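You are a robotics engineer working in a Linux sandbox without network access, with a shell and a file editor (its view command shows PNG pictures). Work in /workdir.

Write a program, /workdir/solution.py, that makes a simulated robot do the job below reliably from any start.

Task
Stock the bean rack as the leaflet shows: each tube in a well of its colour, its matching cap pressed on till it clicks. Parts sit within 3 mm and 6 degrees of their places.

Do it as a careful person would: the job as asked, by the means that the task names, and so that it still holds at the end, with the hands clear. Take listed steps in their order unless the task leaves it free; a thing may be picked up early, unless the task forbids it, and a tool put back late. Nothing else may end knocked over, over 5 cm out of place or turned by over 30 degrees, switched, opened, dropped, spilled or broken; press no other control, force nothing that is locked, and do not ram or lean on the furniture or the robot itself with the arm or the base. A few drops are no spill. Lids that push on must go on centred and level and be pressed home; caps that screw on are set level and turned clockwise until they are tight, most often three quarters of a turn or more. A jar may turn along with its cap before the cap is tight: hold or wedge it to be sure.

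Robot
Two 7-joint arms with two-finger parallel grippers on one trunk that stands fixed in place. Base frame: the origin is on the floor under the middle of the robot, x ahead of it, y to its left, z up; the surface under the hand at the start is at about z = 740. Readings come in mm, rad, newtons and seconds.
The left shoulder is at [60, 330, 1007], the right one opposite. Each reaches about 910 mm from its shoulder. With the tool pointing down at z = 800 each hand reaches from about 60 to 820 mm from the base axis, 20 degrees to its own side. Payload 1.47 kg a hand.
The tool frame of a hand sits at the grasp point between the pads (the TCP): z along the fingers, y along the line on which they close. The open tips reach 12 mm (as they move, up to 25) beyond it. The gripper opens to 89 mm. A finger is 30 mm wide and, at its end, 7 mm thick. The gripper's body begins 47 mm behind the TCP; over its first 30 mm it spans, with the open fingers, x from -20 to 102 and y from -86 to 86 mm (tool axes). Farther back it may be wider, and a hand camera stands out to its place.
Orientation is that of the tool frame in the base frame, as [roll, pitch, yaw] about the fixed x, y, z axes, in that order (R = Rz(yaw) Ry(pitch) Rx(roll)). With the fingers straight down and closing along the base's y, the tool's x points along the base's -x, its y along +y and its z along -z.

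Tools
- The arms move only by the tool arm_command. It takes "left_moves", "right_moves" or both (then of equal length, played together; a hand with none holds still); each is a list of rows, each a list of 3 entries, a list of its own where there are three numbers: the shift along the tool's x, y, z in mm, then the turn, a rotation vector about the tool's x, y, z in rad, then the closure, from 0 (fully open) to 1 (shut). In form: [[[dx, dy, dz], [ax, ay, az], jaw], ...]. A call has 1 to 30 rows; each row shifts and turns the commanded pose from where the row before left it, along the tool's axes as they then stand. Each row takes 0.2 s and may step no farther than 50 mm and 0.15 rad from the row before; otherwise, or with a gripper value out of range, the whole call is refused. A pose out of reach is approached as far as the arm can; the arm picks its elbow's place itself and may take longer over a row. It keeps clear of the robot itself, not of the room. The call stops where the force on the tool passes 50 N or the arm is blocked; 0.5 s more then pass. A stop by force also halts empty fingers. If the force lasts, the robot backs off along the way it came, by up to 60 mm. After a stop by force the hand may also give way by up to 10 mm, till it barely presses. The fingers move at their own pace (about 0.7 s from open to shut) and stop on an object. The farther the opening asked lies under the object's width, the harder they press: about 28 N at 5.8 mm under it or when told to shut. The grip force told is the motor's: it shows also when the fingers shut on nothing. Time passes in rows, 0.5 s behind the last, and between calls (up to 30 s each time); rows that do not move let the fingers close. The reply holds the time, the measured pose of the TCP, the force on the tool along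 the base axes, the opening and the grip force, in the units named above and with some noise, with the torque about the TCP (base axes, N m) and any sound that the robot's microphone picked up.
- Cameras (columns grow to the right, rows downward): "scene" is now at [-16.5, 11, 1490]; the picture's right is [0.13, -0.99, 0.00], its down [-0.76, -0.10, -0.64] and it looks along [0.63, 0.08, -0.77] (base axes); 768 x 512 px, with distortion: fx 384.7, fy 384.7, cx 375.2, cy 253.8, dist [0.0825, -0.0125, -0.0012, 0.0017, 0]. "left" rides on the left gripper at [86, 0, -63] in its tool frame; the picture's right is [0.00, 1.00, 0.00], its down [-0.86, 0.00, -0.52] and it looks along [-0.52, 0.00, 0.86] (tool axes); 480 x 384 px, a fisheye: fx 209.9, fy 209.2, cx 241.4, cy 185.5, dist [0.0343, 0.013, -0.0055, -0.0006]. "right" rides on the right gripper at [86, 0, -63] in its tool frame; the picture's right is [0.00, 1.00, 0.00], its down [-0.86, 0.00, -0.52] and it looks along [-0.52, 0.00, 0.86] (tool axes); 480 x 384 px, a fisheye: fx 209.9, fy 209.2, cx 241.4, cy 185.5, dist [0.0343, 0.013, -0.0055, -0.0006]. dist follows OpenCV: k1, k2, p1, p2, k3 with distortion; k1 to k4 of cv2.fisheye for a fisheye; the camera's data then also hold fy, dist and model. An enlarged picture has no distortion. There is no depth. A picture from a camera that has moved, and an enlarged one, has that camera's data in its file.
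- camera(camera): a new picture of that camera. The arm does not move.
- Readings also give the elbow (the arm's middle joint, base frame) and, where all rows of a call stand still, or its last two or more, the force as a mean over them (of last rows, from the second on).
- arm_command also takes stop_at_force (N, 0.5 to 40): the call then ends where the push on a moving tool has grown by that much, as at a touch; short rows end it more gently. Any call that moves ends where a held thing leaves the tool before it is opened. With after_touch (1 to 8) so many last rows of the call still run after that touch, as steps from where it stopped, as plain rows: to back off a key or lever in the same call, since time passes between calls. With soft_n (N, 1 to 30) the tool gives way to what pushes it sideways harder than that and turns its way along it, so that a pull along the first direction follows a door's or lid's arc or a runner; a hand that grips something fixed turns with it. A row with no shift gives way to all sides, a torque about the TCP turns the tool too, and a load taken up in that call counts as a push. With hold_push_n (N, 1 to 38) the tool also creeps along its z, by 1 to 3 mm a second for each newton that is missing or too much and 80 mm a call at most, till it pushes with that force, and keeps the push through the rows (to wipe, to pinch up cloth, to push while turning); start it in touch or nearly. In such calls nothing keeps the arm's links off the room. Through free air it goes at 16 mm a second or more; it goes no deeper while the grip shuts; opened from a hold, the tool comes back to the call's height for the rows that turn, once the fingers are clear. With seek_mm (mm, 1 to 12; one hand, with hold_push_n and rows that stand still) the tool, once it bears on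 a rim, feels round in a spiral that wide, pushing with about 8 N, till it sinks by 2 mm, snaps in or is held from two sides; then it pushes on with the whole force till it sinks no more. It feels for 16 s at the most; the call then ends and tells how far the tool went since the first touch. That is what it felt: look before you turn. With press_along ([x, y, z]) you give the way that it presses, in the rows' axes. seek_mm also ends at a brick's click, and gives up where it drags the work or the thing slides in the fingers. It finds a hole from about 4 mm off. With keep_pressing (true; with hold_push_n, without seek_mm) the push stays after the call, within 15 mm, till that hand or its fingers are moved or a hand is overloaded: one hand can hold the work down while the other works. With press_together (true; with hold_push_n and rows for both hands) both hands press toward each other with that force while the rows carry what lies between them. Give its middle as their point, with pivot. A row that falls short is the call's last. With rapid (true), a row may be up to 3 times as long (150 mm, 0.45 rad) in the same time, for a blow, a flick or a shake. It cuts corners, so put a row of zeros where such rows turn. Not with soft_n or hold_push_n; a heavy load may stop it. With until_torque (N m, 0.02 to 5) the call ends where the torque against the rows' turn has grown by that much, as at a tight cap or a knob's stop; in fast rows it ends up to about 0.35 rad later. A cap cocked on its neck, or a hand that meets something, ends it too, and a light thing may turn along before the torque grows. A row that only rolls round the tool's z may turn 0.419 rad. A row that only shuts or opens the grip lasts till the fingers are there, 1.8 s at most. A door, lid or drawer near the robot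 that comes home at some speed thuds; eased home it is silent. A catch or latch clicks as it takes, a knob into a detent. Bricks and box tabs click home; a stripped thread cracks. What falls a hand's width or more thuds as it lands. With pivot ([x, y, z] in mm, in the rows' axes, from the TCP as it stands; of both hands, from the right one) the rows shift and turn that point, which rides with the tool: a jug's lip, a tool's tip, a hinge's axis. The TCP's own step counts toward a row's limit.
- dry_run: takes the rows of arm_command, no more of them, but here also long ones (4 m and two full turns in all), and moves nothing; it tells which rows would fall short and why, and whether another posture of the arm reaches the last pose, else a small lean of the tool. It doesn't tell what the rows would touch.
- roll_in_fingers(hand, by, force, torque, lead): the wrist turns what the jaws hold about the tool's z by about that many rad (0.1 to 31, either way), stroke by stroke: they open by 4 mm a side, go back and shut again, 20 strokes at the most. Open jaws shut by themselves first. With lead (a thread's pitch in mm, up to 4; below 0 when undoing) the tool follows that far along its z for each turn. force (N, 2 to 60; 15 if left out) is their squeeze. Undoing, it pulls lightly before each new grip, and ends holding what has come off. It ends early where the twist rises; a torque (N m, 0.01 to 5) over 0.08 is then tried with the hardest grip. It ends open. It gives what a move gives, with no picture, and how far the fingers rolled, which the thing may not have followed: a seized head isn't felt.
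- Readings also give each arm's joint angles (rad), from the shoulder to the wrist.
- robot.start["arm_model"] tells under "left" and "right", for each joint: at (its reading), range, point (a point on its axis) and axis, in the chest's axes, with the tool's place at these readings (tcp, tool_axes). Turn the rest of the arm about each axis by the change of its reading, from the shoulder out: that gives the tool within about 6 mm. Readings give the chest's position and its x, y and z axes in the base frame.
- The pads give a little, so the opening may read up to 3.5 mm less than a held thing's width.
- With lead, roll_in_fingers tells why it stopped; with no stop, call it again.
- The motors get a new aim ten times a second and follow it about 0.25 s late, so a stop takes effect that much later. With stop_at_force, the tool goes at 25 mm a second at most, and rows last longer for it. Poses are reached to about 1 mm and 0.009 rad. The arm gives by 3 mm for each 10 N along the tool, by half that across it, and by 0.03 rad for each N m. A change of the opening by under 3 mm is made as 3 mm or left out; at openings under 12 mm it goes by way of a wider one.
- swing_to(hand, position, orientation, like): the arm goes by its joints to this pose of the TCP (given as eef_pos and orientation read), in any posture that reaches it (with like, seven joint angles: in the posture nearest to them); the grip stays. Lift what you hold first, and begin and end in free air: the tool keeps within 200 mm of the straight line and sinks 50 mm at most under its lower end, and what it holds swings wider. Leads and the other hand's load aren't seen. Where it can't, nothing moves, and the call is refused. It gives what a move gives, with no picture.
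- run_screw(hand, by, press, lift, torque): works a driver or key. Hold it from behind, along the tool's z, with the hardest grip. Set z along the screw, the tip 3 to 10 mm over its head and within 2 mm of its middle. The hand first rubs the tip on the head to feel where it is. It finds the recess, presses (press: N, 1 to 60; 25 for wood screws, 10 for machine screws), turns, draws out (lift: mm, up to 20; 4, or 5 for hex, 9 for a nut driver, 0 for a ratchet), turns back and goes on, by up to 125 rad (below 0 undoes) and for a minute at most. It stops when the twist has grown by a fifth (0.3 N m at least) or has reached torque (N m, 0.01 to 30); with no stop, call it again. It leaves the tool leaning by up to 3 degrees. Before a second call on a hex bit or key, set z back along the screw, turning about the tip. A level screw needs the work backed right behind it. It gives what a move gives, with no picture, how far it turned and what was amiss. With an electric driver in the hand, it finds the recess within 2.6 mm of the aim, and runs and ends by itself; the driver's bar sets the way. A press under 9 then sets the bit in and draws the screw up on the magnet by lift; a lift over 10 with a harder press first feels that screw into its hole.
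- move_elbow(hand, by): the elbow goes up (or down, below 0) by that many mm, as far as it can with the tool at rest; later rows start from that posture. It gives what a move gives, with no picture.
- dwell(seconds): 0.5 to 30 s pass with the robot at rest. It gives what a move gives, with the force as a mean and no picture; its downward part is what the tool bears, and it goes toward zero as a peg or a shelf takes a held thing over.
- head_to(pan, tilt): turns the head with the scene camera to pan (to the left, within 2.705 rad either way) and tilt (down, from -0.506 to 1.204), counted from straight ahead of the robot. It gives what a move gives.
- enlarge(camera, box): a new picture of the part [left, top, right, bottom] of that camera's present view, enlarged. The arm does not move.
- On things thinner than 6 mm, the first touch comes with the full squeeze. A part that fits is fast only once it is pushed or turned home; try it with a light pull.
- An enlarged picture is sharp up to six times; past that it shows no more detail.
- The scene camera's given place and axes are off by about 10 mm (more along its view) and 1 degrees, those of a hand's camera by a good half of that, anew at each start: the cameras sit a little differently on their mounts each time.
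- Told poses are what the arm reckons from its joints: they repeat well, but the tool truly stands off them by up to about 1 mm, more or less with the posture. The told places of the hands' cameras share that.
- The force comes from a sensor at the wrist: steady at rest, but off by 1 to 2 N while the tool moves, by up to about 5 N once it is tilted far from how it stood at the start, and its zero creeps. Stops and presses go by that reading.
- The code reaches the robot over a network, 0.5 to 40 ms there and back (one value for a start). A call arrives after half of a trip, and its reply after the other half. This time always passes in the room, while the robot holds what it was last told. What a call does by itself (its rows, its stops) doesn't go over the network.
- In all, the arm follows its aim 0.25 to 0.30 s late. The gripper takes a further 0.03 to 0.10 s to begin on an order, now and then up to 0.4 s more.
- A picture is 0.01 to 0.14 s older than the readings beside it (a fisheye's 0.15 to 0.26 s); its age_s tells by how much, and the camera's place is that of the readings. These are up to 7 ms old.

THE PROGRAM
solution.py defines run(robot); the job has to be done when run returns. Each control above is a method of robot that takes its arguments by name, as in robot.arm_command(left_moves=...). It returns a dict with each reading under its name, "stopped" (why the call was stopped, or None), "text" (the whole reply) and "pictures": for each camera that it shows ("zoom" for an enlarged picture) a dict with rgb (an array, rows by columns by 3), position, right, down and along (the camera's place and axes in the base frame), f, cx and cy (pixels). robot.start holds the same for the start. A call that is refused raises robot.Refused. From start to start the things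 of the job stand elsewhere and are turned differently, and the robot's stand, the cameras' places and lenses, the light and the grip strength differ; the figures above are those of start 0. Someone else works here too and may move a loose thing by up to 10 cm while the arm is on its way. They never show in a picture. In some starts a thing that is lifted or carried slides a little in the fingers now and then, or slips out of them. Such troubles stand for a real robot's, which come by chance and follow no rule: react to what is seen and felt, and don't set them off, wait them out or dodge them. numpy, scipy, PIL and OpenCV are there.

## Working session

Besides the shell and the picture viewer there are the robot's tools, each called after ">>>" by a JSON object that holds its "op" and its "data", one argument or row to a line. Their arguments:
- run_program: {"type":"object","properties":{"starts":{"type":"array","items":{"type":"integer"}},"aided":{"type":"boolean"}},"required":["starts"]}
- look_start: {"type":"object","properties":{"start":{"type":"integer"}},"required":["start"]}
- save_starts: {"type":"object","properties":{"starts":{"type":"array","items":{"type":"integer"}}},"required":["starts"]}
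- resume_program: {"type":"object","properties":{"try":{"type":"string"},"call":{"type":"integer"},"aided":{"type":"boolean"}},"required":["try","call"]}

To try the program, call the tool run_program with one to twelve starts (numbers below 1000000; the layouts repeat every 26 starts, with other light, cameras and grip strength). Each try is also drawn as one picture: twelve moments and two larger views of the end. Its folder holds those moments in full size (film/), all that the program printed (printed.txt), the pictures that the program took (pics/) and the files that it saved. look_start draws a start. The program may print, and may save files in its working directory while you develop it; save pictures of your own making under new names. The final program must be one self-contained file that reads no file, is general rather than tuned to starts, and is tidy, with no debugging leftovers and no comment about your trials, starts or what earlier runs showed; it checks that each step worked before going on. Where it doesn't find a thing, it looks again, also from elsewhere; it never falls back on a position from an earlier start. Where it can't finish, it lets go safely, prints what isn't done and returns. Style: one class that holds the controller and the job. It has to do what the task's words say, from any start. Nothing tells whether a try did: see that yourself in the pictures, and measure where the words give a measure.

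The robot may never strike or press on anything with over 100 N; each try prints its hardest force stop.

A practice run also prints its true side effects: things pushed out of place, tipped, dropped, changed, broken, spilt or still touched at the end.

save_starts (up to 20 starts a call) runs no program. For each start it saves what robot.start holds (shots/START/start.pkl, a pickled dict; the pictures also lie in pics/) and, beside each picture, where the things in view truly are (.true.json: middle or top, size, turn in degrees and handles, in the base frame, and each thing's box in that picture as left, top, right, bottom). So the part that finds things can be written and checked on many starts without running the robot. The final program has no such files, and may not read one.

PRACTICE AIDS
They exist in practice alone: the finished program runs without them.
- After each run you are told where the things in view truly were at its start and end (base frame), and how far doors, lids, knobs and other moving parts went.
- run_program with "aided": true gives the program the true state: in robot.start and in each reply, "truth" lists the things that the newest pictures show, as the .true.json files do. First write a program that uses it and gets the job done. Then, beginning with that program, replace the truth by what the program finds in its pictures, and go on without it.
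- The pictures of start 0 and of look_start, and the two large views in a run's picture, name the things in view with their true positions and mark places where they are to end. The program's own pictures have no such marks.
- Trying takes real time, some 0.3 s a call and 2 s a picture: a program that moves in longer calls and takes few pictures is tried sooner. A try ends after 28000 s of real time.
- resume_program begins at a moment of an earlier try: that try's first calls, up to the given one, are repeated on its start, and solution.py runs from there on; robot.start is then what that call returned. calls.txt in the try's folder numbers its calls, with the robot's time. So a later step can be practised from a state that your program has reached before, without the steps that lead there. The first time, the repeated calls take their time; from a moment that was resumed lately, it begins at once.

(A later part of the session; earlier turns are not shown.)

```bash
cd /workdir/dev && wc -l src/*.py && cat src/00_head.py src/10_camera.py
```

```text
   189 src/00_head.py
   201 src/10_camera.py
   190 src/20_scene.py
   282 src/30_parts.py
   322 src/40_plan.py
   126 src/50_arm.py
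   401 src/60_job.py
  1711 total
"""Stock the bean rack as its leaflet shows.

The leaflet's order: the outer, then the inner tubes of the high row, their caps in the same order,
the tubes of the low row, their caps, the mister and last the funnel.

Lengths are in mm and poses in the base frame. A part is a body of revolution, placed by the middle
of its underside (base) and the unit vector towards its top (axis).
"""
from contextlib import suppress
from functools import reduce
from itertools import combinations, islice, pairwise, product
from types import SimpleNamespace as Record

import cv2
import numpy as np
from scipy.optimize import least_squares
from scipy.spatial.transform import Rotation

UP = np.array([0.0, 0.0, 1.0])
SIDE = {"left": 1, "right": -1}
COLOURS = ("red", "green", "blue")

# The furniture and the rack. The rack's x runs along it, its y towards the high row.
TABLE_Z = 740.0
BOARD_SIZE, BOARD_HEIGHT = 216.0, 10.0
COLLAR_RADIUS, COLLAR_HEIGHT = 21.5, 10.0
WOOD_RGB = np.array([1.34, 1.0, 0.67])
WORK_AREA = np.array([[x, y, z] for x in (190, 970) for y in (-720, 760) for z in (TABLE_Z, TABLE_Z + 150)])
LEAFLET_AREA = np.array([[x, y, z] for x in (620, 1050) for y in (-480, 480) for z in (TABLE_Z, TABLE_Z + 340)])
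LEAFLET_WIDTH, LEAFLET_LEAN = 423.0, np.radians(29.5)
RACK_HALF = np.array([138.0, 56.0])
HIGH_TIER, LOW_TIER, WELL_DEPTH = 46.0, 28.0, 18.0
WELLS = np.array([[54.0 * (i - 1.5), 28.0, HIGH_TIER] for i in range(4)]
                 + [[54.0 * (i - 2), -28.0, LOW_TIER] for i in range(5)])
RINGED_WELLS = (0, 1, 2, 3, 5, 6, 7)
RING_RADII = (17.0, 21.9)
RACK_LEEWAY, RACK_OPENING = (46.0, np.radians(28)), 72.0
STEPS = (("tube", (0, 3)), ("tube", (1, 2)), ("cap", (0, 3)), ("cap", (1, 2)),
         ("tube", (5, 6, 7)), ("cap", (5, 6, 7)), ("mister", (4,)), ("funnel", (8,)))
SEATS = [(kind, well) for kind, wells in STEPS for well in wells]
CAP_OVERLAP = 11.5
PRESS_GAP, HARDEST_PRESS = 6.0, 43.0
TRIES = 6

# The parts. profile: its corners (height, radius); slope: that of its axis when it lies on its side;
# solid: cylinders (from, to, radius) that enclose it; grips: those that it is taken by; mark: the one that it is
# measured by; skin: cones (from, radius, to, radius, look, weight) that it is recognised by.
# A part without a colour also has rims (height, radius) that show as edges, and a wall's thickness.
SHAPES = {
    "tube": Record(
        height=98.0, profile=[(0, 15.3), (98, 15.3)], slope=0.0,
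        solid=[(0, 98, 15.3)], grips=[(14, 98, 15.0)], mark=(47.9, 66.1, 15.2),
        skin=[(48, 15.3, 66, 15.3, "own", 1.0), (5, 11, 46, 11, "dark", 0.3),
              (68, 11, 80, 11, "dark", 0.3), (90, 9, 98, 9, "dark", -0.3)]),
    "cap": Record(
        height=17.0, profile=[(0, 18.0), (17, 18.0)], slope=0.0,
        solid=[(0, 17, 18.0)], grips=[(0, 17, 18.0)], mark=(0.0, 16.6, 17.6),
        skin=[(0, 17.6, 17, 17.6, "own", 1.0), (17, 17.6, 17, 0, "own", 1.0), (0, 0, 0, 17.6, "own", 1.0)]),
    "mister": Record(
        height=92.0, profile=[(0, 15.0), (57, 15.0), (65, 9.5), (80, 9.5), (81, 6.5), (92, 6.5)], slope=0.0,
        solid=[(0, 63, 15.2), (63, 80, 10.0), (80, 92, 6.5)], grips=[(20, 57, 15.0), (66, 80, 9.5)], mark=(25.0, 47.0, 15.2),
        skin=[(25, 15.2, 47, 15.2, "label", 1.0), (0, 15, 25, 15, "amber", 0.7), (47, 15, 57, 15, "amber", 0.7),
              (57, 15, 65, 9.5, "amber", 0.7), (0, 0, 0, 15, "amber", 0.7), (66, 9.5, 80, 9.5, "black", 1.0),
              (81, 6.5, 92, 6.5, "black", 1.0), (80, 9.5, 92, 0, "black", 0.5)],
        rims=[(0.4, 14.8), (25, 15.2), (47, 15.2), (91.8, 6.3)], wall=16.0),
    "funnel": Record(
        height=46.0, profile=[(0, 15.0), (22, 15.0), (38, 25.0), (46, 25.0)], slope=0.263,
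        solid=[(0, 24, 15.0), (24, 31, 20.0), (31, 46, 25.0)], grips=[(38, 46, 25.0), (1, 20, 15.0)], mark=(46.0, 46.0, 25.0),
        skin=[(46, 25, 46, 21, "grey", 2.0), (46, 21, 46, 0, "grey", 0.3), (0, 15, 22, 15, "mirror", 0.8),
              (22, 15, 38, 25, "mirror", 0.8), (38, 25, 46, 25, "mirror", 0.8)],
        rims=[(46, 25.0), (46, 22.5), (0, 15.0), (0, 12.5)], wall=2.5),
}
TELLING_LOOKS = {**dict.fromkeys(COLOURS, ("tube", "cap")), "label": ("mister",), "amber": ("mister",), "grey": ("funnel",)}

# The hand, in its tool frame.
CAMERA_AT = np.array([86.0, 0.0, -63.0])
CAMERA_AXES = np.array([[0.0, -0.857, -0.515], [1.0, 0.0, 0.0], [0.0, -0.515, 0.857]])
CLEAR_SIGHT = np.array([-0.242, 0.0, 0.970])
FULL_OPENING = 88.8
FINGER_PLAY = 8.0
# Boxes (x, y and z from and to). A finger's are measured outward from its pad and from its tip.
FINGER_BOXES = [(-16, 16, 0, 7.3, -39.5, 0), (-8.5, 8.5, 7.3, 14.3, -46, -8.5), (-14.5, 14.5, 4, 17.5, -53, -39.5),
                (-10, 10, 17, 26, -60, -45), (-10, 10, 26, 35, -68, -53), (-7, 7, 35, 51, -80, -63)]
BODY_BOXES = [(-22, 30, -52, 52, -77, -47), (-37, 37, -52, 52, -150, -77), (-56, -33, -25, 25, -120, -83),
              (76, 107, -14, 14, -90, -57), (36, 80, -6, 6, -125, -80), (-50, 50, -50, 50, -185, -150),
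              (-40, 40, -40, 40, -310, -185)]
LEANS = np.radians([0, *(sign * lean for lean in (10, 20, 32, 45, 55, 70, 90, 110, 124, 135) for sign in (1, -1))])
STEEPEST_TILT = np.radians(60)
FULL_STRETCH = 636.0
FINGERS_DOWN = np.diag([1.0, -1.0, -1.0])

# The left arm; the right one is its mirror image. Views are offsets of the hand's camera from what it looks at.
SHOULDER = np.array([60.0, 330.0, 1007.0])
PARKING = np.array([330.0, 520.0, 1030.0])
CRUISING_Z = TABLE_Z + 135
UP_AND_IN = np.array([0.0, -0.8, 0.0, 0.4, 0.0, 0.0, 0.0])
HEAD_TILT = 0.86
CALIBRATION_VIEWS = ((-60, 130, 290, 1.2), (-140, 0, 210, 0.0), (-90, -110, 260, -1.2), (-60, 140, 340, 0.0))
SURVEY_VIEWS = ((-110, -220, 330), (-90, 240, 330))

# Heights of everything on the table are mapped in 1 mm cells, widened by each of these margins.
MAP_ORIGIN, MAP_SHAPE = np.array([100.0, -850.0]), (1020, 1700)
MARGINS = (1, 3, 6, 10, 22)
MARGIN_COSTS = np.array([np.inf, 4.0, 1.5, 0.5, 0.0])


def unit(vector):
    vector = np.asarray(vector, float)
    return vector / np.maximum(np.linalg.norm(vector, axis=-1, keepdims=True), 1e-9)


def turn(rotation_vector):
    return Rotation.from_rotvec(rotation_vector).as_matrix()


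def angle_between(a, b):
    return np.arccos(np.clip(np.sum(unit(a) * unit(b), axis=-1), -1, 1))


def shortest_turn(a, b):
    """The rotation that takes direction a to direction b."""
    return turn(unit(np.cross(a, b)) * angle_between(a, b)[..., None])


def frame_along(axis):
    """Axes (columns) whose z is the given direction and whose y is level."""
    y = unit(np.cross(UP, axis) + [0.0, 1e-7, 0.0])
    return np.stack([np.cross(y, axis), y, axis], axis=-1)


def circle(count, start=0.0, span=2 * np.pi):
    """Unit vectors in the xy plane, spread evenly over an arc."""
    angles = start + span * (np.arange(count) + 0.5) / count
    return np.column_stack([np.cos(angles), np.sin(angles), np.zeros(count)])


def box_points(boxes, spacing):
    """Points on the surfaces of boxes."""
    clouds = []
    for box in np.reshape(boxes, (-1, 3, 2)):
        ticks = [np.linspace(low, high, int(np.ceil((high - low) / spacing)) + 1) for low, high in box]
        grid = np.array(list(product(*ticks)))
        clouds.append(grid[np.any((grid == box[:, 0]) | (grid == box[:, 1]), axis=1)])
    return np.vstack(clouds)


def sample(image, pixels):
    """Bilinear values of an image at pixels of any shape (..., 2); NaN outside it."""
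    flat = np.nan_to_num(pixels, nan=-9).reshape(-1, 2).clip(-9, 3e4).astype(np.float32)
    grid = np.pad(flat, ((0, -len(flat) % 1024), (0, 0))).reshape(-1, 1024, 2)
    values = cv2.remap(image, grid, None, cv2.INTER_LINEAR, borderValue=(np.nan,) * 4)
    return values.reshape(-1, *image.shape[2:])[:len(flat)].reshape(*pixels.shape[:-1], *image.shape[2:])


class BeanRackStocker:
    """Sees, plans and moves. A failed action raises RuntimeError, and its step is then tried afresh."""

    def __init__(self, robot):
        self.robot = robot
        self.reading = dict(robot.start)
        self.random = np.random.default_rng(1)
        self.lenses = dict(robot.start["pictures"])
        self.mount = {camera: np.zeros(6) for camera in ("scene", *SIDE)}
        self.gains = {}
        self.jaw = {hand: 0.0 for hand in SIDE}
        self.clicks = 0
        self.held = {hand: None for hand in SIDE}
        self.parked = set()
        self.rack = None
        self.leaflet = None
        self.boards = []
        self.collars = []
        self.bare_table = None
        self.loose = []
        self.stocked = {}
        self.clicked = set()
        self.setbacks = 0

    def call(self, control, **arguments):
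        reply = getattr(self.robot, control)(**arguments)
        self.reading.update(reply)
        self.clicks += any(line.startswith("heard") and ("snap" in line or "click" in line)
                           for line in reply["text"].splitlines())
        return reply

    def pose(self, hand):
        axes = Rotation.from_euler("xyz", self.reading[hand + "_orientation"]).as_matrix()
        return np.array(self.reading[hand + "_eef_pos"]), axes

    # ------------------------------------------------------------------ pictures

    def told_camera(self, camera):
        if camera in SIDE:
            position, axes = self.pose(camera)
            return position + axes @ CAMERA_AT, axes @ CAMERA_AXES
        lens = self.lenses[camera]
        return lens["position"], np.column_stack([lens["right"], lens["down"], lens["along"]])

    def true_camera(self, camera, told):
        """A camera's place and axes, with the error of its mount taken out."""
        position, axes = told
        return position + axes @ self.mount[camera][:3], axes @ turn(self.mount[camera][3:])

    def lens_box(self, camera, low, high):
        """The box of the distorted picture whose enlargement covers these undistorted directions."""
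        lens = self.lenses[camera]
        grid = np.stack(np.meshgrid(*np.linspace(low, high, 7).T), axis=-1).reshape(-1, 2)
        matrix = np.array([[lens["f"], 0, lens["cx"]], [0, lens["fy"], lens["cy"]], [0, 0, 1]])
        if lens["model"] == "fisheye":
            pixels = cv2.fisheye.distortPoints(grid[None], matrix, lens["dist"])
        else:
            rays = np.column_stack([grid, np.ones(len(grid))])
            pixels = cv2.projectPoints(rays, np.zeros(3), np.zeros(3), matrix, lens["dist"])[0]
        u, v = np.moveaxis(pixels.reshape(7, 7, 2), 2, 0)
        size = np.array(lens["rgb"].shape[1::-1])
        first = np.clip([u[:, 0].max() - 2, v[0].max() - 2], 0, size - 12)
        last = np.clip([u[:, -1].min() + 2, v[-1].min() + 2], first + 12, size)
        return [float(edge) for edge in (*first, *last)]

    def look(self, camera, points, tiles=(1, 1)):
        """An undistorted view that shows the points, pieced together from enlarged pictures."""
        self.call("dwell", seconds=0.5)
        position, axes = self.true_camera(camera, self.told_camera(camera))
        seen = (points - position) @ axes
        field = np.array([1.3, 1.1] if camera in SIDE else [0.92, 0.62])
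        directions = np.clip(seen[:, :2] / np.maximum(seen[:, 2:], 1.0), -field, field)
        low, high = directions.min(axis=0), directions.max(axis=0)
        step = (high - low) / tiles
        pictures = []
        for index in np.ndindex(*tiles):
            box = self.lens_box(camera, low + step * index, low + step * index + step)
            pictures.append(self.call("enlarge", camera=camera, box=box)["pictures"]["zoom"])
        picture = pictures[0] if len(pictures) == 1 else self.stitch(pictures, low, high)
        return self.make_view(camera, picture)

    @staticmethod
    def stitch(pictures, low, high):
        """Blend enlarged pictures of one camera, which share their axes, into one."""
        f = np.median([picture["f"] for picture in pictures])
        size = tuple(int(extent) + 2 for extent in (high - low) * f)
        centre = -low * f
        total, weights = np.zeros((*size[::-1], 3), np.float32), np.zeros(size[::-1], np.float32)
        for picture in pictures:
            scale = f / picture["f"]
            shift = centre - scale * np.array([picture["cx"], picture["cy"]])
            warp = np.column_stack([np.eye(2) * scale, shift])
            rows, columns = (np.minimum(np.arange(n), np.arange(n)[::-1]) for n in picture["rgb"].shape[:2])
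            weight = cv2.warpAffine(np.minimum.outer(rows, columns).astype(np.float32), warp, size)
            total += weight[..., None] * cv2.warpAffine(picture["rgb"], warp, size, borderMode=cv2.BORDER_REPLICATE)
            weights += weight
        rgb = np.where(weights[..., None] > 0, total / np.maximum(weights, 1e-6)[..., None], np.nan)
        return dict(pictures[-1], rgb=rgb, f=f, cx=centre[0], cy=centre[1])

    def make_view(self, camera, picture):
        """A view balanced in colour and brightness on the table's wood, as this camera first saw it."""
        rgb = picture["rgb"].astype(np.float32)
        if camera not in self.gains:
            pixels = rgb[::4, ::4].reshape(-1, 3)
            warmth = (pixels[:, 0] - pixels[:, 2]) / (pixels[:, 0] + pixels[:, 2] + 1)
            wood = pixels[(np.abs(warmth - 0.34) < 0.14) & (pixels[:, 1] > 0.62 * pixels[:, 0])]
            self.gains[camera] = 130 * WOOD_RGB / np.median(wood, axis=0)
        told = picture["position"], np.column_stack([picture["right"], picture["down"], picture["along"]])
        return Record(camera=camera, told=told, f=picture["f"], centre=np.array([picture["cx"], picture["cy"]]),
                      rgb=cv2.GaussianBlur(rgb * self.gains[camera].astype(np.float32), (0, 0), 0.6), maps={})

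    def eye(self, view):
        return self.true_camera(view.camera, view.told)[0]

    def project(self, view, points):
        position, axes = self.true_camera(view.camera, view.told)
        seen = (points - position) @ axes
        return seen[..., :2] / np.maximum(seen[..., 2:], 1e-3) * view.f + view.centre

    def shows(self, view, point):
        """Whether a point and what lies within 20 mm of it are in a view."""
        pixels = self.project(view, point + np.vstack([np.eye(3), -np.eye(3)]) * 20)
        return bool(np.isfinite(sample(view.rgb, pixels)).all())

    def rays(self, view, pixels):
        axes = self.true_camera(view.camera, view.told)[1]
        flat = (np.asarray(pixels, float) - view.centre) / view.f
        return unit(np.concatenate([flat, np.ones_like(flat[..., :1])], axis=-1) @ axes.T)

    def at_height(self, view, pixels, z):
        eye, rays = self.eye(view), self.rays(view, pixels)
        return eye + rays * (z - eye[2]) / np.minimum(rays[..., 2:], -1e-3)

    def pixels_per_mm(self, view, point):
        position, axes = self.true_camera(view.camera, view.told)
        return view.f / max((point - position) @ axes[:, 2], 20.0)

    def cue(self, view, look):
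        """How much each pixel has a certain look, from -1 to 1."""
        if look not in view.maps:
            self.remember(view, look, np.clip(self.raw_cue(view, look), -1, 1))
        return view.maps[look]

    @staticmethod
    def remember(view, key, image):
        """Keep an image that was derived from a view, along with the last few before it."""
        view.maps = dict([*view.maps.items(), (key, image)][-4:])

    def raw_cue(self, view, look):
        red, green, blue = np.moveaxis(view.rgb, 2, 0)
        if look == "any":
            return np.log(view.rgb / 130 + 0.2) / 2
        if look == "red":
            return ((red - green - np.abs(green - blue)) / (red + 25) - 0.34) / 0.2
        if look == "green":
            return ((green - np.maximum(red, blue)) / (green + 20) - 0.03) / 0.2
        if look == "blue":
            return ((blue - np.maximum(red, green)) / (blue + 20) - 0.13) / 0.2
        if look == "ring":
            return reduce(np.maximum, (self.raw_cue(view, colour) for colour in COLOURS))
        light = (red + green + blue) / 3
        warmth = (red - blue) / (red + blue + 8)
        if look == "amber":
            return np.minimum((warmth - 0.5) / 0.1, -self.raw_cue(view, "red"))
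        if look == "board":
            return np.minimum((green / (red + 1) - 0.805) / 0.03, (warmth - 0.17) / 0.04)
        if look == "grey":
            return np.minimum((0.19 - warmth) / 0.08, 0.3 - 4 * self.raw_cue(view, "ring"))
        if look == "shade":
            return -np.log((light + 10) / 110) / 2
        if look == "label":
            return reduce(np.minimum, [(0.25 - warmth) / 0.08, (light - 70) / 25, 0.3 - 4 * self.raw_cue(view, "ring")])
        if look == "black":
            return np.minimum((0.25 - warmth) / 0.1, (85 - light) / 25)
        size = int(45 * self.pixels_per_mm(view, self.at_height(view, np.array(light.shape[::-1]) / 2, TABLE_Z))) | 1
        around = cv2.morphologyEx(cv2.blur(np.nan_to_num(light), (5, 5)), cv2.MORPH_CLOSE, np.ones((size, size)))
        return (0.68 - light / (around + 1)) / 0.15

    def covered(self, view, bodies):
        """The mask of pixels that show any of the convex bodies, each given by its corners."""
        mask = np.zeros(view.rgb.shape[:2], np.uint8)
        position, axes = self.true_camera(view.camera, view.told)
        for corners in bodies:
            corners = corners[(corners - position) @ axes[:, 2] > 15]
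            if len(corners) > 2:
                cv2.fillConvexPoly(mask, cv2.convexHull(self.project(view, corners).round().astype(np.int32)), 1)
        return mask > 0

    # ------------------------------------------------------------------ fitting outlines to edges

    def trace(self, view, points, tangents, outwards, look, reach):
        """Seek the edge beside each outline point, up to reach mm away, where a look ends.

        Returns the points, the normal of the plane through the eye and the edge, each point's distance
        to that plane and whether an edge was there."""
        normals = unit(np.cross(points - self.eye(view), tangents))
        normals *= np.sign(np.sum(normals * outwards, axis=1, keepdims=True))
        step = max(0.5 / self.pixels_per_mm(view, points.mean(axis=0)), reach / 40)
        offsets = np.arange(-round(reach / step) - 5, round(reach / step) + 6) * step
        pixels = self.project(view, points[:, None] + normals[:, None] * offsets[:, None])
        profile = sample(self.cue(view, look), pixels)
        drop = np.nan_to_num(profile[:, :-8] - profile[:, 8:])
        drop = np.abs(drop).max(axis=2) if look == "any" else drop
        rows, peak = np.arange(len(points)), np.argmax(drop * (1 - 0.3 * (offsets[4:-4] / reach) ** 2), axis=1)
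        found = (drop[rows, peak] > (0.07 if look in ("shade", "any") else 0.6)) & (peak > 0) & (peak < drop.shape[1] - 1)
        window = peak[:, None] + np.arange(9)
        colours = np.nan_to_num(sample(view.rgb, pixels[rows[:, None], window]))
        slope = np.einsum("nkc,nc->nk", np.diff(colours, axis=1), colours[:, -1] - colours[:, 0])
        slope = np.maximum(slope - 0.25 * slope.max(axis=1, keepdims=True), 0) + 1e-9
        return points, normals, np.sum(slope * (offsets[window[:, 1:]] - step / 2), axis=1) / slope.sum(axis=1), found

    def fit(self, views, outline_of, origin, axes, slack, reaches, slack_axes=np.eye(3)):
        """Move a body's frame till its outline lies on the edges in the views.

        outline_of(origin, axes, eye) gives the pieces of the outline; slack is the expected error of the
        first guess (three shifts, three turns). Also returns the share of the outline on an edge in each view."""
        first_origin, first_axes, shares = origin, axes, []
        basis = np.kron(np.eye(2), slack_axes)
        stiffness = basis / np.square(slack) @ basis.T
        for reach in reaches:
            traces = [(index, self.trace(view, *piece, reach)) for index, view in enumerate(views)
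                      for piece in outline_of(origin, axes, self.eye(view)) if len(piece[0])]
            owners = np.concatenate([np.full(len(trace[0]), index) for index, trace in traces])
            points, normals, misses, found = (np.concatenate(column) for column in zip(*(t for _, t in traces)))
            jacobian = np.hstack([normals, np.cross(points - origin, normals)])
            moved = np.concatenate([origin - first_origin, Rotation.from_matrix(axes @ first_axes.T).as_rotvec()])
            trust = found * np.array([1.0 if view.camera in SIDE else 0.15 for view in views])[owners]
            change = np.zeros(6)
            for scale in (reach, reach / 2, reach / 4, reach / 4):
                weights = trust / (1 + ((misses - jacobian @ change) / scale) ** 2) ** 2 / (0.3 + scale) ** 2
                change = np.linalg.solve((jacobian.T * weights) @ jacobian + stiffness,
                                         (jacobian.T * weights) @ misses - stiffness @ moved)
            origin, axes = origin + change[:3], turn(change[3:]) @ axes
            on_edge = found & (np.abs(misses - jacobian @ change) < 0.55 * reach)
            shares = np.bincount(owners, on_edge) / np.bincount(owners)
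        return origin, axes, shares
```

```bash
cd /workdir/dev && cat src/20_scene.py
```

```text
    # ------------------------------------------------------------------ the rack, the leaflet and the table

    def on_rack(self, points):
        return self.rack.origin + np.asarray(points) @ self.rack.axes.T

    @staticmethod
    def ring_outline(origin, axes, _eye):
        radial = np.tile(circle(32), (2 * len(RINGED_WELLS), 1))
        centres = np.repeat(WELLS[list(RINGED_WELLS)], 64, axis=0)
        radii = np.tile(np.repeat(RING_RADII, 32), len(RINGED_WELLS))[:, None]
        outwards = radial * np.sign(radii - np.mean(RING_RADII))
        points = origin + (centres + radii * radial) @ axes.T
        return [(points, np.cross(UP, radial) @ axes.T, outwards @ axes.T, "ring")]

    def ring_match(self, view, origins, yaws):
        """How well the pattern of rings, at each origin and yaw, matches the colours in a view."""
        scale = self.pixels_per_mm(view, origins.mean(axis=0))
        colourful = cv2.GaussianBlur((self.cue(view, "ring") > 0).astype(np.float32), (0, 0), 2 * scale)
        spots = WELLS[list(RINGED_WELLS), None] + np.vstack([circle(10) * np.mean(RING_RADII), circle(2) * 3])
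        match = 0.0
        for ring in spots:
            points = origins[:, None] + ring @ turn(np.outer(-yaws, UP))
            values = np.nan_to_num(sample(colourful, self.project(view, points)))
            match += np.sqrt(np.maximum(values[:, :10].mean(axis=1) - values[:, 10:].mean(axis=1), 0))
        return match

    def best_ring_pose(self, view, origins, yaws):
        """Climb from the best of the given rack poses to the best match near them."""
        for spread in (6.0, 4.0, 2.5, 1.5, 0.0):
            match = self.ring_match(view, origins, yaws)
            best = np.repeat(np.argsort(-match)[:20], 40)
            noise = self.random.normal(size=(len(best), 3)) * spread
            origins, yaws = origins[best] + noise * [1, 1, 0], yaws[best] + noise[:, 2] / 70
        return origins[0], turn(UP * yaws[0])

    def find_rack(self, view):
        """Seek the rack anywhere in a view; its rings' colours are read the first time."""
        _, _, stats, centres = cv2.connectedComponentsWithStats((self.cue(view, "ring") > 0).astype(np.uint8))
        spots = self.at_height(view, centres[1:][stats[1:, cv2.CC_STAT_AREA] > 40], TABLE_Z + HIGH_TIER)
        spots = spots[np.all((spots > WORK_AREA[0]) & (spots < WORK_AREA[-1]), axis=1)]
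        yaws = np.arange(0, 2 * np.pi, 0.06)
        wells = np.einsum("nij,wj->wni", turn(np.outer(yaws, UP)), WELLS[list(RINGED_WELLS)] * [1, 1, 0] + UP * HIGH_TIER)
        origins = (spots[:, None, None] - wells).reshape(-1, 3)
        if not len(origins):
            raise RuntimeError("no rack in view")
        origin, axes = self.best_ring_pose(view, origins, np.resize(yaws, len(origins)))
        origin, axes, shares = self.fit([view], self.ring_outline, origin, axes, [9, 9, 0.1, 1e-4, 1e-4, 0.1], (3, 2))
        if shares[0] < 0.25:
            raise RuntimeError("no rack in view")
        colours = self.rack.colours if self.rack else {}
        self.rack = Record(origin=origin, axes=axes, colours=colours)
        for well in set(RINGED_WELLS) - set(colours):
            pixels = self.project(view, self.on_rack(WELLS[well] + circle(40) * np.mean(RING_RADII)))
            colours[well] = max(COLOURS, key=lambda colour: np.sum(sample(self.cue(view, colour), pixels) > 0))

    def in_plain_sight(self, view, points):
        """Which of the points a view shows, hidden neither by a stocked or held part nor by the fingers."""
        rays = points[:, None] + unit(self.eye(view) - points)[:, None] * np.arange(2, 200, 5.0)[:, None]
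        visible = np.isfinite(sample(view.rgb, self.project(view, points))[:, 0])
        for part in self.stocked_parts() + [self.held_part(hand) for hand in SIDE if self.held[hand]]:
            visible &= self.distance_to(part, rays).min(axis=1) > 0.5
        if view.camera in SIDE:
            (position, axes), opening = self.pose(view.camera), self.reading[view.camera + "_grip_width"]
            rays = (rays - position) @ axes
            rays[..., 1] = np.abs(rays[..., 1])
            for box in np.reshape(FINGER_BOXES, (-1, 3, 2)) + [[0], [opening / 2], [self.tip_length(opening)]]:
                visible &= ~np.all((rays > box[:, 0] - 1.5) & (rays < box[:, 1] + 1.5), axis=2).any(axis=1)
        return visible

    def follow_rack(self, view, least_share=0.3):
        """Update the rack's pose on the rings that a view shows. Returns how much higher it seems to stand."""
        visible = self.in_plain_sight(view, self.ring_outline(self.rack.origin, self.rack.axes, None)[0][0])
        if visible.sum() < 30:
            return 0.0

        def visible_outline(*frame):
            return [(*(column[visible] for column in piece[:3]), piece[3]) for piece in self.ring_outline(*frame)]

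        slack = [2.5, 2.5, 0.8, 1e-4, 1e-4, 0.01]
        origin, axes, shares = self.fit([view], visible_outline, self.rack.origin, self.rack.axes, slack, (3, 2, 1.2, 1))
        if shares[0] < least_share and visible.sum() > 90:
            raise RuntimeError("the rack is no longer where it was")
        if shares[0] < 0.45:
            return 0.0
        self.rack.origin, self.rack.axes = np.append(origin[:2], TABLE_Z), turn(UP * np.arctan2(axes[1, 0], axes[0, 0]))
        return origin[2] - TABLE_Z

    def rings_seen(self, view):
        """A view's camera and told pose, and the rings' middles in that camera's frame; None if they do not show."""
        yaw = np.arctan2(self.rack.axes[1, 0], self.rack.axes[0, 0])
        noise = self.random.normal(size=(1500, 3))
        origin, axes = self.best_ring_pose(view, self.rack.origin + noise * [18, 18, 0], yaw + noise[:, 2] * 0.04)
        slack = [30, 30, 30, 0.05, 0.05, 0.08]
        origin, axes, shares = self.fit([view], self.ring_outline, origin, axes, slack, (5, 3, 2, 1.2, 1.0))
        if shares[0] < 0.45:
            return None
        position, camera_axes = self.true_camera(view.camera, view.told)
        return view.camera, view.told, (origin + WELLS[list(RINGED_WELLS)] @ axes.T - position) @ camera_axes

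    def calibrate(self, sightings):
        """Find the rack's pose and the mounts' errors that make all these sightings of its rings agree."""
        cameras = sorted({camera for camera, _, _ in sightings})
        expected = np.array([6.0, 6.0, 8.0, 0.012, 0.012, 0.012])

        def misfit(values):
            self.rack.origin, self.rack.axes = np.append(values[:2], TABLE_Z), turn(UP * values[2])
            self.mount.update(zip(cameras, values[3:].reshape(-1, 6) * expected))
            terms = [values[3:] * 0.7]
            for camera, told, rings in sightings:
                position, axes = self.true_camera(camera, told)
                terms.append((position + rings @ axes.T - self.on_rack(WELLS[list(RINGED_WELLS)])).ravel())
            return np.concatenate(terms)

        yaw = np.arctan2(self.rack.axes[1, 0], self.rack.axes[0, 0])
        guess = np.concatenate([self.rack.origin[:2], [yaw], *(self.mount[camera] / expected for camera in cameras)])
        misses = misfit(least_squares(misfit, guess, loss="soft_l1", x_scale="jac").x)[6 * len(cameras):]
        if len(sightings) < 2 * len(CALIBRATION_VIEWS) or np.sqrt(np.mean(misses ** 2)) > 1.2:
            raise RuntimeError("the views of the rack do not agree")

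    def find_leaflet(self, view):
        """The leaflet is the pale four-sided sheet that stands on the table, leaning back."""
        light = np.nan_to_num(view.rgb.mean(axis=2)) * (self.cue(view, "grey") > 0)
        for share in (0.7, 0.6, 0.8, 0.5):
            pale = (light > share * np.percentile(light, 98)).astype(np.uint8)
            contours, _ = cv2.findContours(cv2.morphologyEx(pale, cv2.MORPH_CLOSE, np.ones((5, 5))),
                                           cv2.RETR_EXTERNAL, cv2.CHAIN_APPROX_SIMPLE)
            for contour in sorted(contours, key=cv2.contourArea, reverse=True)[:3]:
                hull = cv2.convexHull(contour).astype(np.float32)
                if len(hull) < 4:
                    continue
                quad = cv2.approxPolyN(hull, 4).reshape(4, 2)
                filled = cv2.contourArea(contour) / cv2.contourArea(quad)
                quad = quad[np.argsort(quad[:, 1])]
                top, foot = (pair[np.argsort(pair[:, 0])] for pair in (quad[:2], quad[2:]))
                foot, rays, eye = self.at_height(view, foot, TABLE_Z + 2), self.rays(view, top), self.eye(view)
                along = unit(foot[1] - foot[0])
                normal = turn(-along * LEAFLET_LEAN) @ np.cross(along, UP)
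                corners = np.vstack([foot, eye + rays * ((foot[0] - eye) @ normal / (rays @ normal))[:, None]])
                widths = np.linalg.norm(corners[1::2] - corners[::2], axis=1)
                if filled > 0.7 and np.abs(widths - LEAFLET_WIDTH).max() < 35:
                    self.leaflet = Record(corners=corners, along=along, normal=normal)
                    return
        raise RuntimeError("no leaflet in view")

    def plan_view(self, view, image, z):
        """An image of the view as it would look from above at height z: 2 mm a pixel, x down the rows."""
        x, y = np.meshgrid(np.arange(0, 1200, 2.0), np.arange(-1000, 1000, 2.0), indexing="ij")
        return sample(image, self.project(view, np.stack([x, y, np.full_like(x, z)], axis=-1)))

    @staticmethod
    def from_plan(cells):
        return np.asarray(cells, float)[..., ::-1] * 2 + [0, -1000]

    def map_boards(self, views):
        """Find the two square boards that the parts came on, and the wooden collars on them."""
        top, size = TABLE_Z + BOARD_HEIGHT, int(BOARD_SIZE / 2)
        votes = np.nan_to_num([self.plan_view(view, self.cue(view, "board"), top) for view in views], nan=-1)
        votes = np.sort(votes, axis=0)[-2:].mean(axis=0).astype(np.float32)
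        self.boards, inside = [], np.zeros(votes.shape, np.uint8)
        rows, middle, squares = slice(200, 450), int(self.rack.origin[1] + 1000) // 2, []
        for degrees in range(-45, 45):
            kernel = np.zeros((size * 3 // 2 + 1,) * 2, np.float32)
            box = cv2.boxPoints(((0, 0), (size, size), degrees))
            cv2.fillConvexPoly(kernel, np.round(16 * (box + len(kernel) // 2)).astype(np.int32), 1, shift=4)
            match = cv2.filter2D(votes, -1, kernel / kernel.sum())[rows]
            for side, columns in enumerate((slice(middle - 240, middle), slice(middle, middle + 240))):
                _, best, _, cell = cv2.minMaxLoc(match[:, columns])
                squares.append((side, best, box + cell + [columns.start, rows.start]))
        for side in (0, 1):
            _, best, box = max((square for square in squares if square[0] == side), key=lambda square: square[1])
            if best > -0.2:
                self.boards.append(self.from_plan(box))
                cv2.fillConvexPoly(inside, box.astype(np.int32), 1)
        radius = 2 * np.hypot(*np.mgrid[-14:15, -14:15])
        rim, beside = np.abs(radius - 19) < 1.3, (np.abs(radius - 14.5) < 1.3) | (np.abs(radius - 23.5) < 1.3)
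        kernel = (beside / beside.sum() - rim / rim.sum()).astype(np.float32)
        response = 0
        for view in views:
            shade = self.plan_view(view, self.cue(view, "shade"), top + COLLAR_HEIGHT)
            shade = np.nan_to_num(shade - cv2.blur(np.nan_to_num(shade), (15, 15)))
            response = response + cv2.filter2D(np.clip(shade, -0.08, 0.08), -1, kernel) / len(views)
        peaks = (response == cv2.dilate(response, np.ones((17, 17)))) & (response > 0.017) & (inside > 0)
        self.collars = list(self.from_plan(np.argwhere(peaks)[:, ::-1]))

    def map_bare_table(self, view):
        """For each spot of the plan, how far the table's wood lies bare around it."""
        red, green, blue = cv2.split(cv2.GaussianBlur(self.plan_view(view, view.rgb, TABLE_Z), (0, 0), 1.5))
        wood = (np.abs(green - 0.745 * red) < 0.07 * red) & (np.abs(blue - 0.5 * red) < 0.11 * red) & (green > 62)
        self.bare_table = 2 * cv2.distanceTransform(np.pad(wood, 1).astype(np.uint8), cv2.DIST_L2, 5)[1:-1, 1:-1]
```

```bash
cd /workdir/dev && cat src/30_parts.py
```

```text
    # ------------------------------------------------------------------ the parts

    @staticmethod
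    def posed(part, base, axis):
        return Record(kind=part.kind, colour=part.colour, base=np.array(base, float), axis=unit(axis))

    def turned(self, part, axis):
        """A part with another axis through the middle of its mark."""
        return self.posed(part, self.mark_middle(part) - axis * np.mean(SHAPES[part.kind].mark[:2]), axis)

    def within(self, part, origin, axes):
        """A part's pose in the frame with this origin and these axes."""
        return self.posed(part, (part.base - origin) @ axes, part.axis @ axes)

    def out_of(self, part, origin, axes):
        """The pose in the base frame of a part that is given in the frame with this origin and these axes."""
        return self.posed(part, origin + axes @ part.base, axes @ part.axis)

    def stocked_parts(self):
        return [self.out_of(part, self.rack.origin, self.rack.axes) for part in self.stocked.values()]

    def held_part(self, hand):
        return self.out_of(self.held[hand], *self.pose(hand))

    @staticmethod
    def name(part):
        return f"{part.colour} {part.kind}" if part.colour else part.kind

    @staticmethod
    def mark_middle(part):
        return part.base + part.axis * np.mean(SHAPES[part.kind].mark[:2])

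    @staticmethod
    def hull_points(part, margin=0.0):
        rim = circle(12) @ frame_along(part.axis).T
        return np.vstack([part.base + part.axis * height + rim * (radius + margin)
                          for start, end, radius in SHAPES[part.kind].solid for height in (start - margin, end + margin)])

    @staticmethod
    def lowest_z(kind, bases, axes):
        slant = np.sqrt(np.maximum(1 - axes[..., 2] ** 2, 0))
        return bases[..., 2] + np.min([axes[..., 2] * height - slant * radius for height, radius in SHAPES[kind].profile], axis=0)

    @staticmethod
    def distance_to(part, points):
        """How far points lie outside a part."""
        along = (points - part.base) @ part.axis
        across = np.linalg.norm(points - part.base - along[..., None] * part.axis, axis=-1)
        return np.min([np.hypot(np.maximum(across - radius, 0), along - np.clip(along, start, end))
                       for start, end, radius in SHAPES[part.kind].solid], axis=0)

    @staticmethod
    def outline(part, base, axis, eye):
        """The edges of a part that an eye sees, in pieces: points, tangents, outward directions and look."""
        shape, height = SHAPES[part.kind], (eye - base) @ axis
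        towards = eye - base - axis * height
        distance = max(np.linalg.norm(towards), 1e-6)

        def rim(arc, level, size, outwards):
            return arc * size + UP * level, np.cross(UP, arc), np.broadcast_to(outwards, arc.shape)

        def flanks(low, first, high, last):
            cosine = (first + (last - first) * (height - low) / (high - low)) / distance
            grazing, count = np.arccos(np.clip(cosine, -1, 1)), int((high - low) / 2.2) * (abs(cosine) < 1)
            sides = np.repeat(circle(2, -2 * grazing, 4 * grazing), count, axis=0)
            shares, line = np.tile(np.linspace(0.1, 0.9, count), 2), sides * (last - first) + UP * (high - low)
            return sides * first + UP * low + line * shares[:, None], line, sides

        if part.colour:
            start, end, radius = shape.mark
            limit = np.arccos(min(radius / distance, 1.0))
            count = int(16 * limit) + 2
            near, far = circle(count, -0.92 * limit, 1.84 * limit), circle(52 - count, limit, 2 * (np.pi - limit))
            pieces = [(*flanks(start, radius, end, radius), part.colour)]
            for level, outwards in ((start, -UP), (end, UP)):
                if part.kind == "cap" and (height - level) * outwards[2] > 0:
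                    pieces += [(*rim(far, level, radius, far), part.colour), (*rim(near, level, radius, -near), "shade")]
                else:
                    pieces.append((*rim(near, level, radius, outwards), part.colour))
        else:
            edges = [flanks(*low, *high) for low, high in zip(shape.profile, shape.profile[1:])]
            edges += [rim(circle(int(2.5 * size)), level, size, UP) for level, size in shape.rims]
            points, tangents, outwards = (np.vstack(column) for column in zip(*edges))
            rays = points[:, None] + unit([distance, 0, height] - points)[:, None] * np.arange(1, 100, 0.9)[:, None]
            outside = np.interp(rays[..., 2], *np.transpose(shape.profile), left=0, right=0)
            depths = outside - np.linalg.norm(rays[..., :2], axis=-1)
            seen = ~np.any((depths > 0.3) & (depths < shape.wall - 0.3), axis=1)
            pieces = [(points[seen], tangents[seen], outwards[seen], "any")]
        frame = np.array([towards / distance, np.cross(axis, towards / distance), axis])
        return [(base + points @ frame, tangents @ frame, outwards @ frame, look)
                for points, tangents, outwards, look in pieces]

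    def measure(self, part, views, slack, reaches, slack_axes=np.eye(3)):
        """Refine a part's pose on its edges. The result's shares tell how much of it each view shows."""
        middle = np.mean(SHAPES[part.kind].mark[:2])
        origin, axes, shares = self.fit(
            views, lambda origin, frame, eye: self.outline(part, origin - frame[:, 2] * middle, frame[:, 2], eye),
            self.mark_middle(part), frame_along(part.axis), slack, reaches, slack_axes)
        measured = self.posed(part, origin - axes[:, 2] * middle, axes[:, 2])
        measured.shares = shares
        return measured

    def at_rest(self, part, views):
        """Measure a loose part. It rests on the table or a board, and stands or lies flat unless it shows a lean."""
        part = free = self.measure(part, views, [3, 3, 3, 0.15, 0.15, 0.15], (3, 2, 2))
        slope = SHAPES[part.kind].slope
        for axis, limit in ((UP, 0.3), (-UP, 0.3), (unit([*unit(free.axis[:2]), slope]), 0.12 + slope / 2)):
            if (lean := angle_between(free.axis, axis)) < limit:
                flat = self.measure(self.turned(free, axis), views, [3, 3, 3, 1e-5, 1e-5, 0.1], (3, 2, 2))
                if lean < 0.4 * limit or flat.shares.mean() > free.shares.mean() - 0.04:
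                    part = flat
        gaps = TABLE_Z + np.array([0.0, BOARD_HEIGHT]) - self.lowest_z(part.kind, part.base, part.axis)
        hull = self.hull_points(part)
        foot = tuple(hull[hull[:, 2] < hull[:, 2].min() + 2, :2].mean(axis=0))
        inside = max([cv2.pointPolygonTest(board.astype(np.float32), foot, True) for board in self.boards], default=-99)
        gap = gaps[np.argmin(np.abs(gaps) + [3 * (inside > 8), 3 * (inside < -8)])]
        part.base[2] += gap * (abs(gap) < 6.5)
        return part

    @staticmethod
    def skin_points(kind):
        """Patches of a part's surface, by look: their places, normals, areas and weights in its own frame."""
        patches = {}
        for start, first, end, last, look, weight in SHAPES[kind].skin:
            length = np.hypot(end - start, last - first)
            count = int(np.ceil(length / (12 if look == "dark" else 6.5)))
            for row in range(count):
                share = (row + 0.5) / count
                radius = first + share * (last - first)
                rim = circle(int(np.clip(radius, 5, 18)), row)
                normals = (rim * (end - start) + UP * (first - last)) / length
                area = np.full(len(rim), 2 * np.pi * radius / len(rim) * length / count)
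                places = rim * radius + UP * (start + share * (end - start))
                patches.setdefault(look, []).append(np.column_stack([places, normals, area * weight]))
        return {look: np.vstack(rows) for look, rows in patches.items()}

    def evidence(self, part, skin, bases, axes, views):
        """For each pose and view, the area that looks as the part would, less the area that does not,
        and the most that this could be."""
        frames = frame_along(axes).transpose(0, 2, 1)
        score, most = np.zeros((2, len(bases), len(views)))
        for look, patches in skin.items():
            points, normals = bases[:, None] + patches[:, :3] @ frames, patches[:, 3:6] @ frames
            for index, view in enumerate(views):
                sight = unit(self.eye(view) - points)
                facing = np.maximum(np.einsum("npi,npi->np", sight, normals), 0)
                weights = facing * patches[:, 6]
                if look == "mirror":
                    weights = weights * (2 * facing * normals[..., 2] - sight[..., 2] > 0.15)
                cue = self.free_cue(view, {"own": part.colour, "mirror": "grey"}.get(look, look))
                values = sample(cue, self.project(view, points))
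                score[:, index] += np.nansum(values * weights, axis=1)
                most[:, index] += np.sum(np.abs(weights) * np.isfinite(values), axis=1)
        return score, most

    def free_cue(self, view, look):
        """A cue, slightly blurred, that says nothing where the known things of that look are."""
        if ("free", look) not in view.maps:
            cue = np.clip(self.raw_cue(view, look), -1, 1)
            stocked = self.stocked_parts()
            known = [self.hull_points(part, 2.0) for part in stocked
                     if part.kind == "cap" and part.colour == look or look not in COLOURS]
            if look in COLOURS:
                band = np.vstack([circle(12) * 17 + UP * height for height in SHAPES["tube"].mark[:2]])
                known += [part.base + band for part in stocked if (part.kind, part.colour) == ("tube", look)]
                known += [self.on_rack(WELLS[well] + circle(16) * 24)
                          for well, colour in self.rack.colours.items() if colour == look]
            elif look != "amber":
                known += [self.leaflet.corners, self.rack_corners()]
            mask = self.covered(view, known)
            cue[mask] = np.minimum(cue[mask], -0.15)
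            self.remember(view, ("free", look), cv2.GaussianBlur(cue, (0, 0), 1.0))
        return view.maps["free", look]

    def rack_corners(self):
        return self.on_rack([[*(RACK_HALF + 2) * signs, z] for signs in product((-1, 1), repeat=2) for z in (0, HIGH_TIER)])

    def over_table(self, place):
        return bool(np.all(place > WORK_AREA[0] - 5) and np.all(place < WORK_AREA[-1]) and self.leaflet_distance(place) > 5)

    def blobs(self, view, mask):
        """The middles of the blobs in a mask that may be of a part, the largest first."""
        mask = cv2.morphologyEx(mask.astype(np.uint8), cv2.MORPH_OPEN, np.ones((2, 2)))
        _, _, stats, centres = cv2.connectedComponentsWithStats(mask)
        scales = np.array([self.pixels_per_mm(view, spot) for spot in self.at_height(view, centres, TABLE_Z + 30)])
        areas = stats[:, cv2.CC_STAT_AREA] / scales ** 2
        return centres[[index for index in np.argsort(-areas) if 35 < areas[index] < 5000]]

    def sightings(self, views, look):
        """Places over the table where blobs of one look in two views meet."""
        blobs = [(self.eye(view), self.rays(view, self.blobs(view, self.free_cue(view, look) > 0))) for view in views]
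        places = []
        for (eye_a, rays_a), (eye_b, rays_b) in combinations(blobs, 2):
            for ray_a, ray_b in product(rays_a, rays_b):
                ranges = np.linalg.lstsq(np.column_stack([ray_a, -ray_b]), eye_b - eye_a, rcond=None)[0]
                near_a, near_b = eye_a + ray_a * ranges[0], eye_b + ray_b * ranges[1]
                places.append((np.linalg.norm(near_a - near_b), (near_a + near_b) / 2))
        return [place for miss, place in sorted(places, key=lambda entry: entry[0]) if miss < 22 and self.over_table(place)]

    def best_pose(self, part, place, views, axis=None):
        """Let a swarm of poses around a place, with any axis or the given one, climb to the best supported."""
        shape, skin, count = SHAPES[part.kind], self.skin_points(part.kind), 120 if axis is None else 40
        middle, freedom = np.mean(shape.mark[:2]), 0.04 * (axis is None)

        def worth(middles, axes):
            bases = middles - axes * middle
            sunk = np.maximum(TABLE_Z - 2 - self.lowest_z(part.kind, bases, axes), 0)
            return self.evidence(part, skin, bases, axes, views)[0].sum(axis=1) - 40 * sunk

        def jitter(count):
            return self.random.normal(size=(count, 3)) * self.random.random((count, 1))

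        axes = np.tile(axis, (count, 1)) if axis is not None else unit(np.vstack([circle(40), jitter(count - 40)]))
        middles = place + 5 * jitter(count)
        middles[::2] += axes[::2] * (middle - self.random.uniform(0, shape.height, (count // 2, 1)))
        middles[:, 2] += np.maximum(TABLE_Z - self.lowest_z(part.kind, middles - axes * middle, axes), 0)
        scores = worth(middles, axes)
        for spread in np.geomspace(6, 0.8, 16):
            new_middles, new_axes = middles + jitter(len(axes)) * spread, unit(axes + jitter(len(axes)) * spread * freedom)
            new_scores = worth(new_middles, new_axes)
            better = new_scores > scores
            middles[better], axes[better], scores[better] = new_middles[better], new_axes[better], new_scores[better]
            order = np.argsort(-scores)
            order = np.concatenate([order[:len(order) * 3 // 4], order[:len(order) // 6]])
            middles, axes, scores = middles[order], axes[order], scores[order]
        best = self.posed(part, middles[0] - axes[0] * middle, axes[0])
        best.score = scores[0]
        return best

    def wrong_way_round(self, cap, view):
        """Above 0 if a view shows a cap's unevenly shaded hollow as its top, or its even top as its hollow."""
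        facing = unit(self.eye(view) - self.mark_middle(cap)) @ cap.axis
        if abs(facing) < 0.2 or not self.shows(view, self.mark_middle(cap)):
            return 0.0
        face = cap.base + cap.axis * SHAPES["cap"].height * (facing > 0)
        points = face + np.multiply.outer(np.linspace(4, 14.5, 8), circle(40) @ frame_along(cap.axis).T)
        light = np.log(np.nan_to_num(sample(view.rgb, self.project(view, points))).mean(axis=-1) + 5)
        return min(np.percentile(np.abs(np.diff(light, axis=0)), 85) - 0.1, 0.04) * facing

    def rated(self, part, views):
        """Measure a guess, and rate it by the area that looks right (score) and by its edges (support)."""
        part = self.at_rest(part, views)
        if part.kind == "cap" and sum(self.wrong_way_round(part, view) * share for view, share in zip(views, part.shares)) > 0:
            part = self.at_rest(self.turned(part, -part.axis), views)
        part.score = self.evidence(part, self.skin_points(part.kind), part.base[None], part.axis[None], views)[0].sum()
        part.support = np.sort(part.shares)[-2:].mean()
        return part

    def part_at(self, kinds, colour, place, views):
        """The part that best explains what the views show at a place, or None."""
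        guesses = [self.best_pose(Record(kind=kind, colour=colour), place, views, axis)
                   for kind in kinds for axis in [None, UP] + [-UP] * (kind == "funnel")]
        best = max(guesses, key=lambda guess: guess.score)
        guesses = [guess for guess in guesses if guess.kind == best.kind and guess.score > max(0.5 * best.score, 100)]
        if not guesses:
            return None
        if best.kind == "cap":
            guesses = [self.turned(guess, guess.axis * np.sign(guess.axis[2] + 1e-9)) for guess in guesses]
            guesses += [self.turned(best, axis) for axis in unit(UP + 0.5 * circle(5))]
        part = max((self.rated(guess, views) for guess in guesses), key=lambda guess: guess.shares.sum())
        return part if part.support > 0.45 and part.score > 100 else None

    def find_parts(self, views):
        """Update the list of loose parts: follow the known ones that the views cover, and seek new ones."""
        unseen = [part for part in self.loose if sum(self.shows(view, self.mark_middle(part)) for view in views) < 2]
        followed = [self.rated(part, views) for part in self.loose if not any(part is other for other in unseen)]
        found = [part for part in followed if part.shares.max() > 0.55 and part.support > 0.3]
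        for look, kinds in TELLING_LOOKS.items():
            tried = []
            for place in self.sightings(views, look):
                sure = [part for part in found + unseen if part.support > 0.6]
                if (all(self.distance_to(part, place) > 4 for part in sure)
                        and all(np.linalg.norm(place - other) > 14 for other in tried)):
                    tried.append(place)
                    found += filter(None, [self.part_at(kinds, look if look in COLOURS else None, place, views)])
        self.loose = []
        for part in sorted(found, key=lambda part: -part.score * part.support) + unseen:
            core = part.base + np.outer(np.linspace(0.15, 0.85, 5) * SHAPES[part.kind].height, part.axis)
            twins = sum(self.name(other) == self.name(part) for other in self.loose + self.stocked_parts())
            if (all(self.distance_to(other, core).min() > 5 for other in self.loose)
                    and twins < max(list(self.rack.colours.values()).count(part.colour), 1)):
                self.loose.append(part)
```

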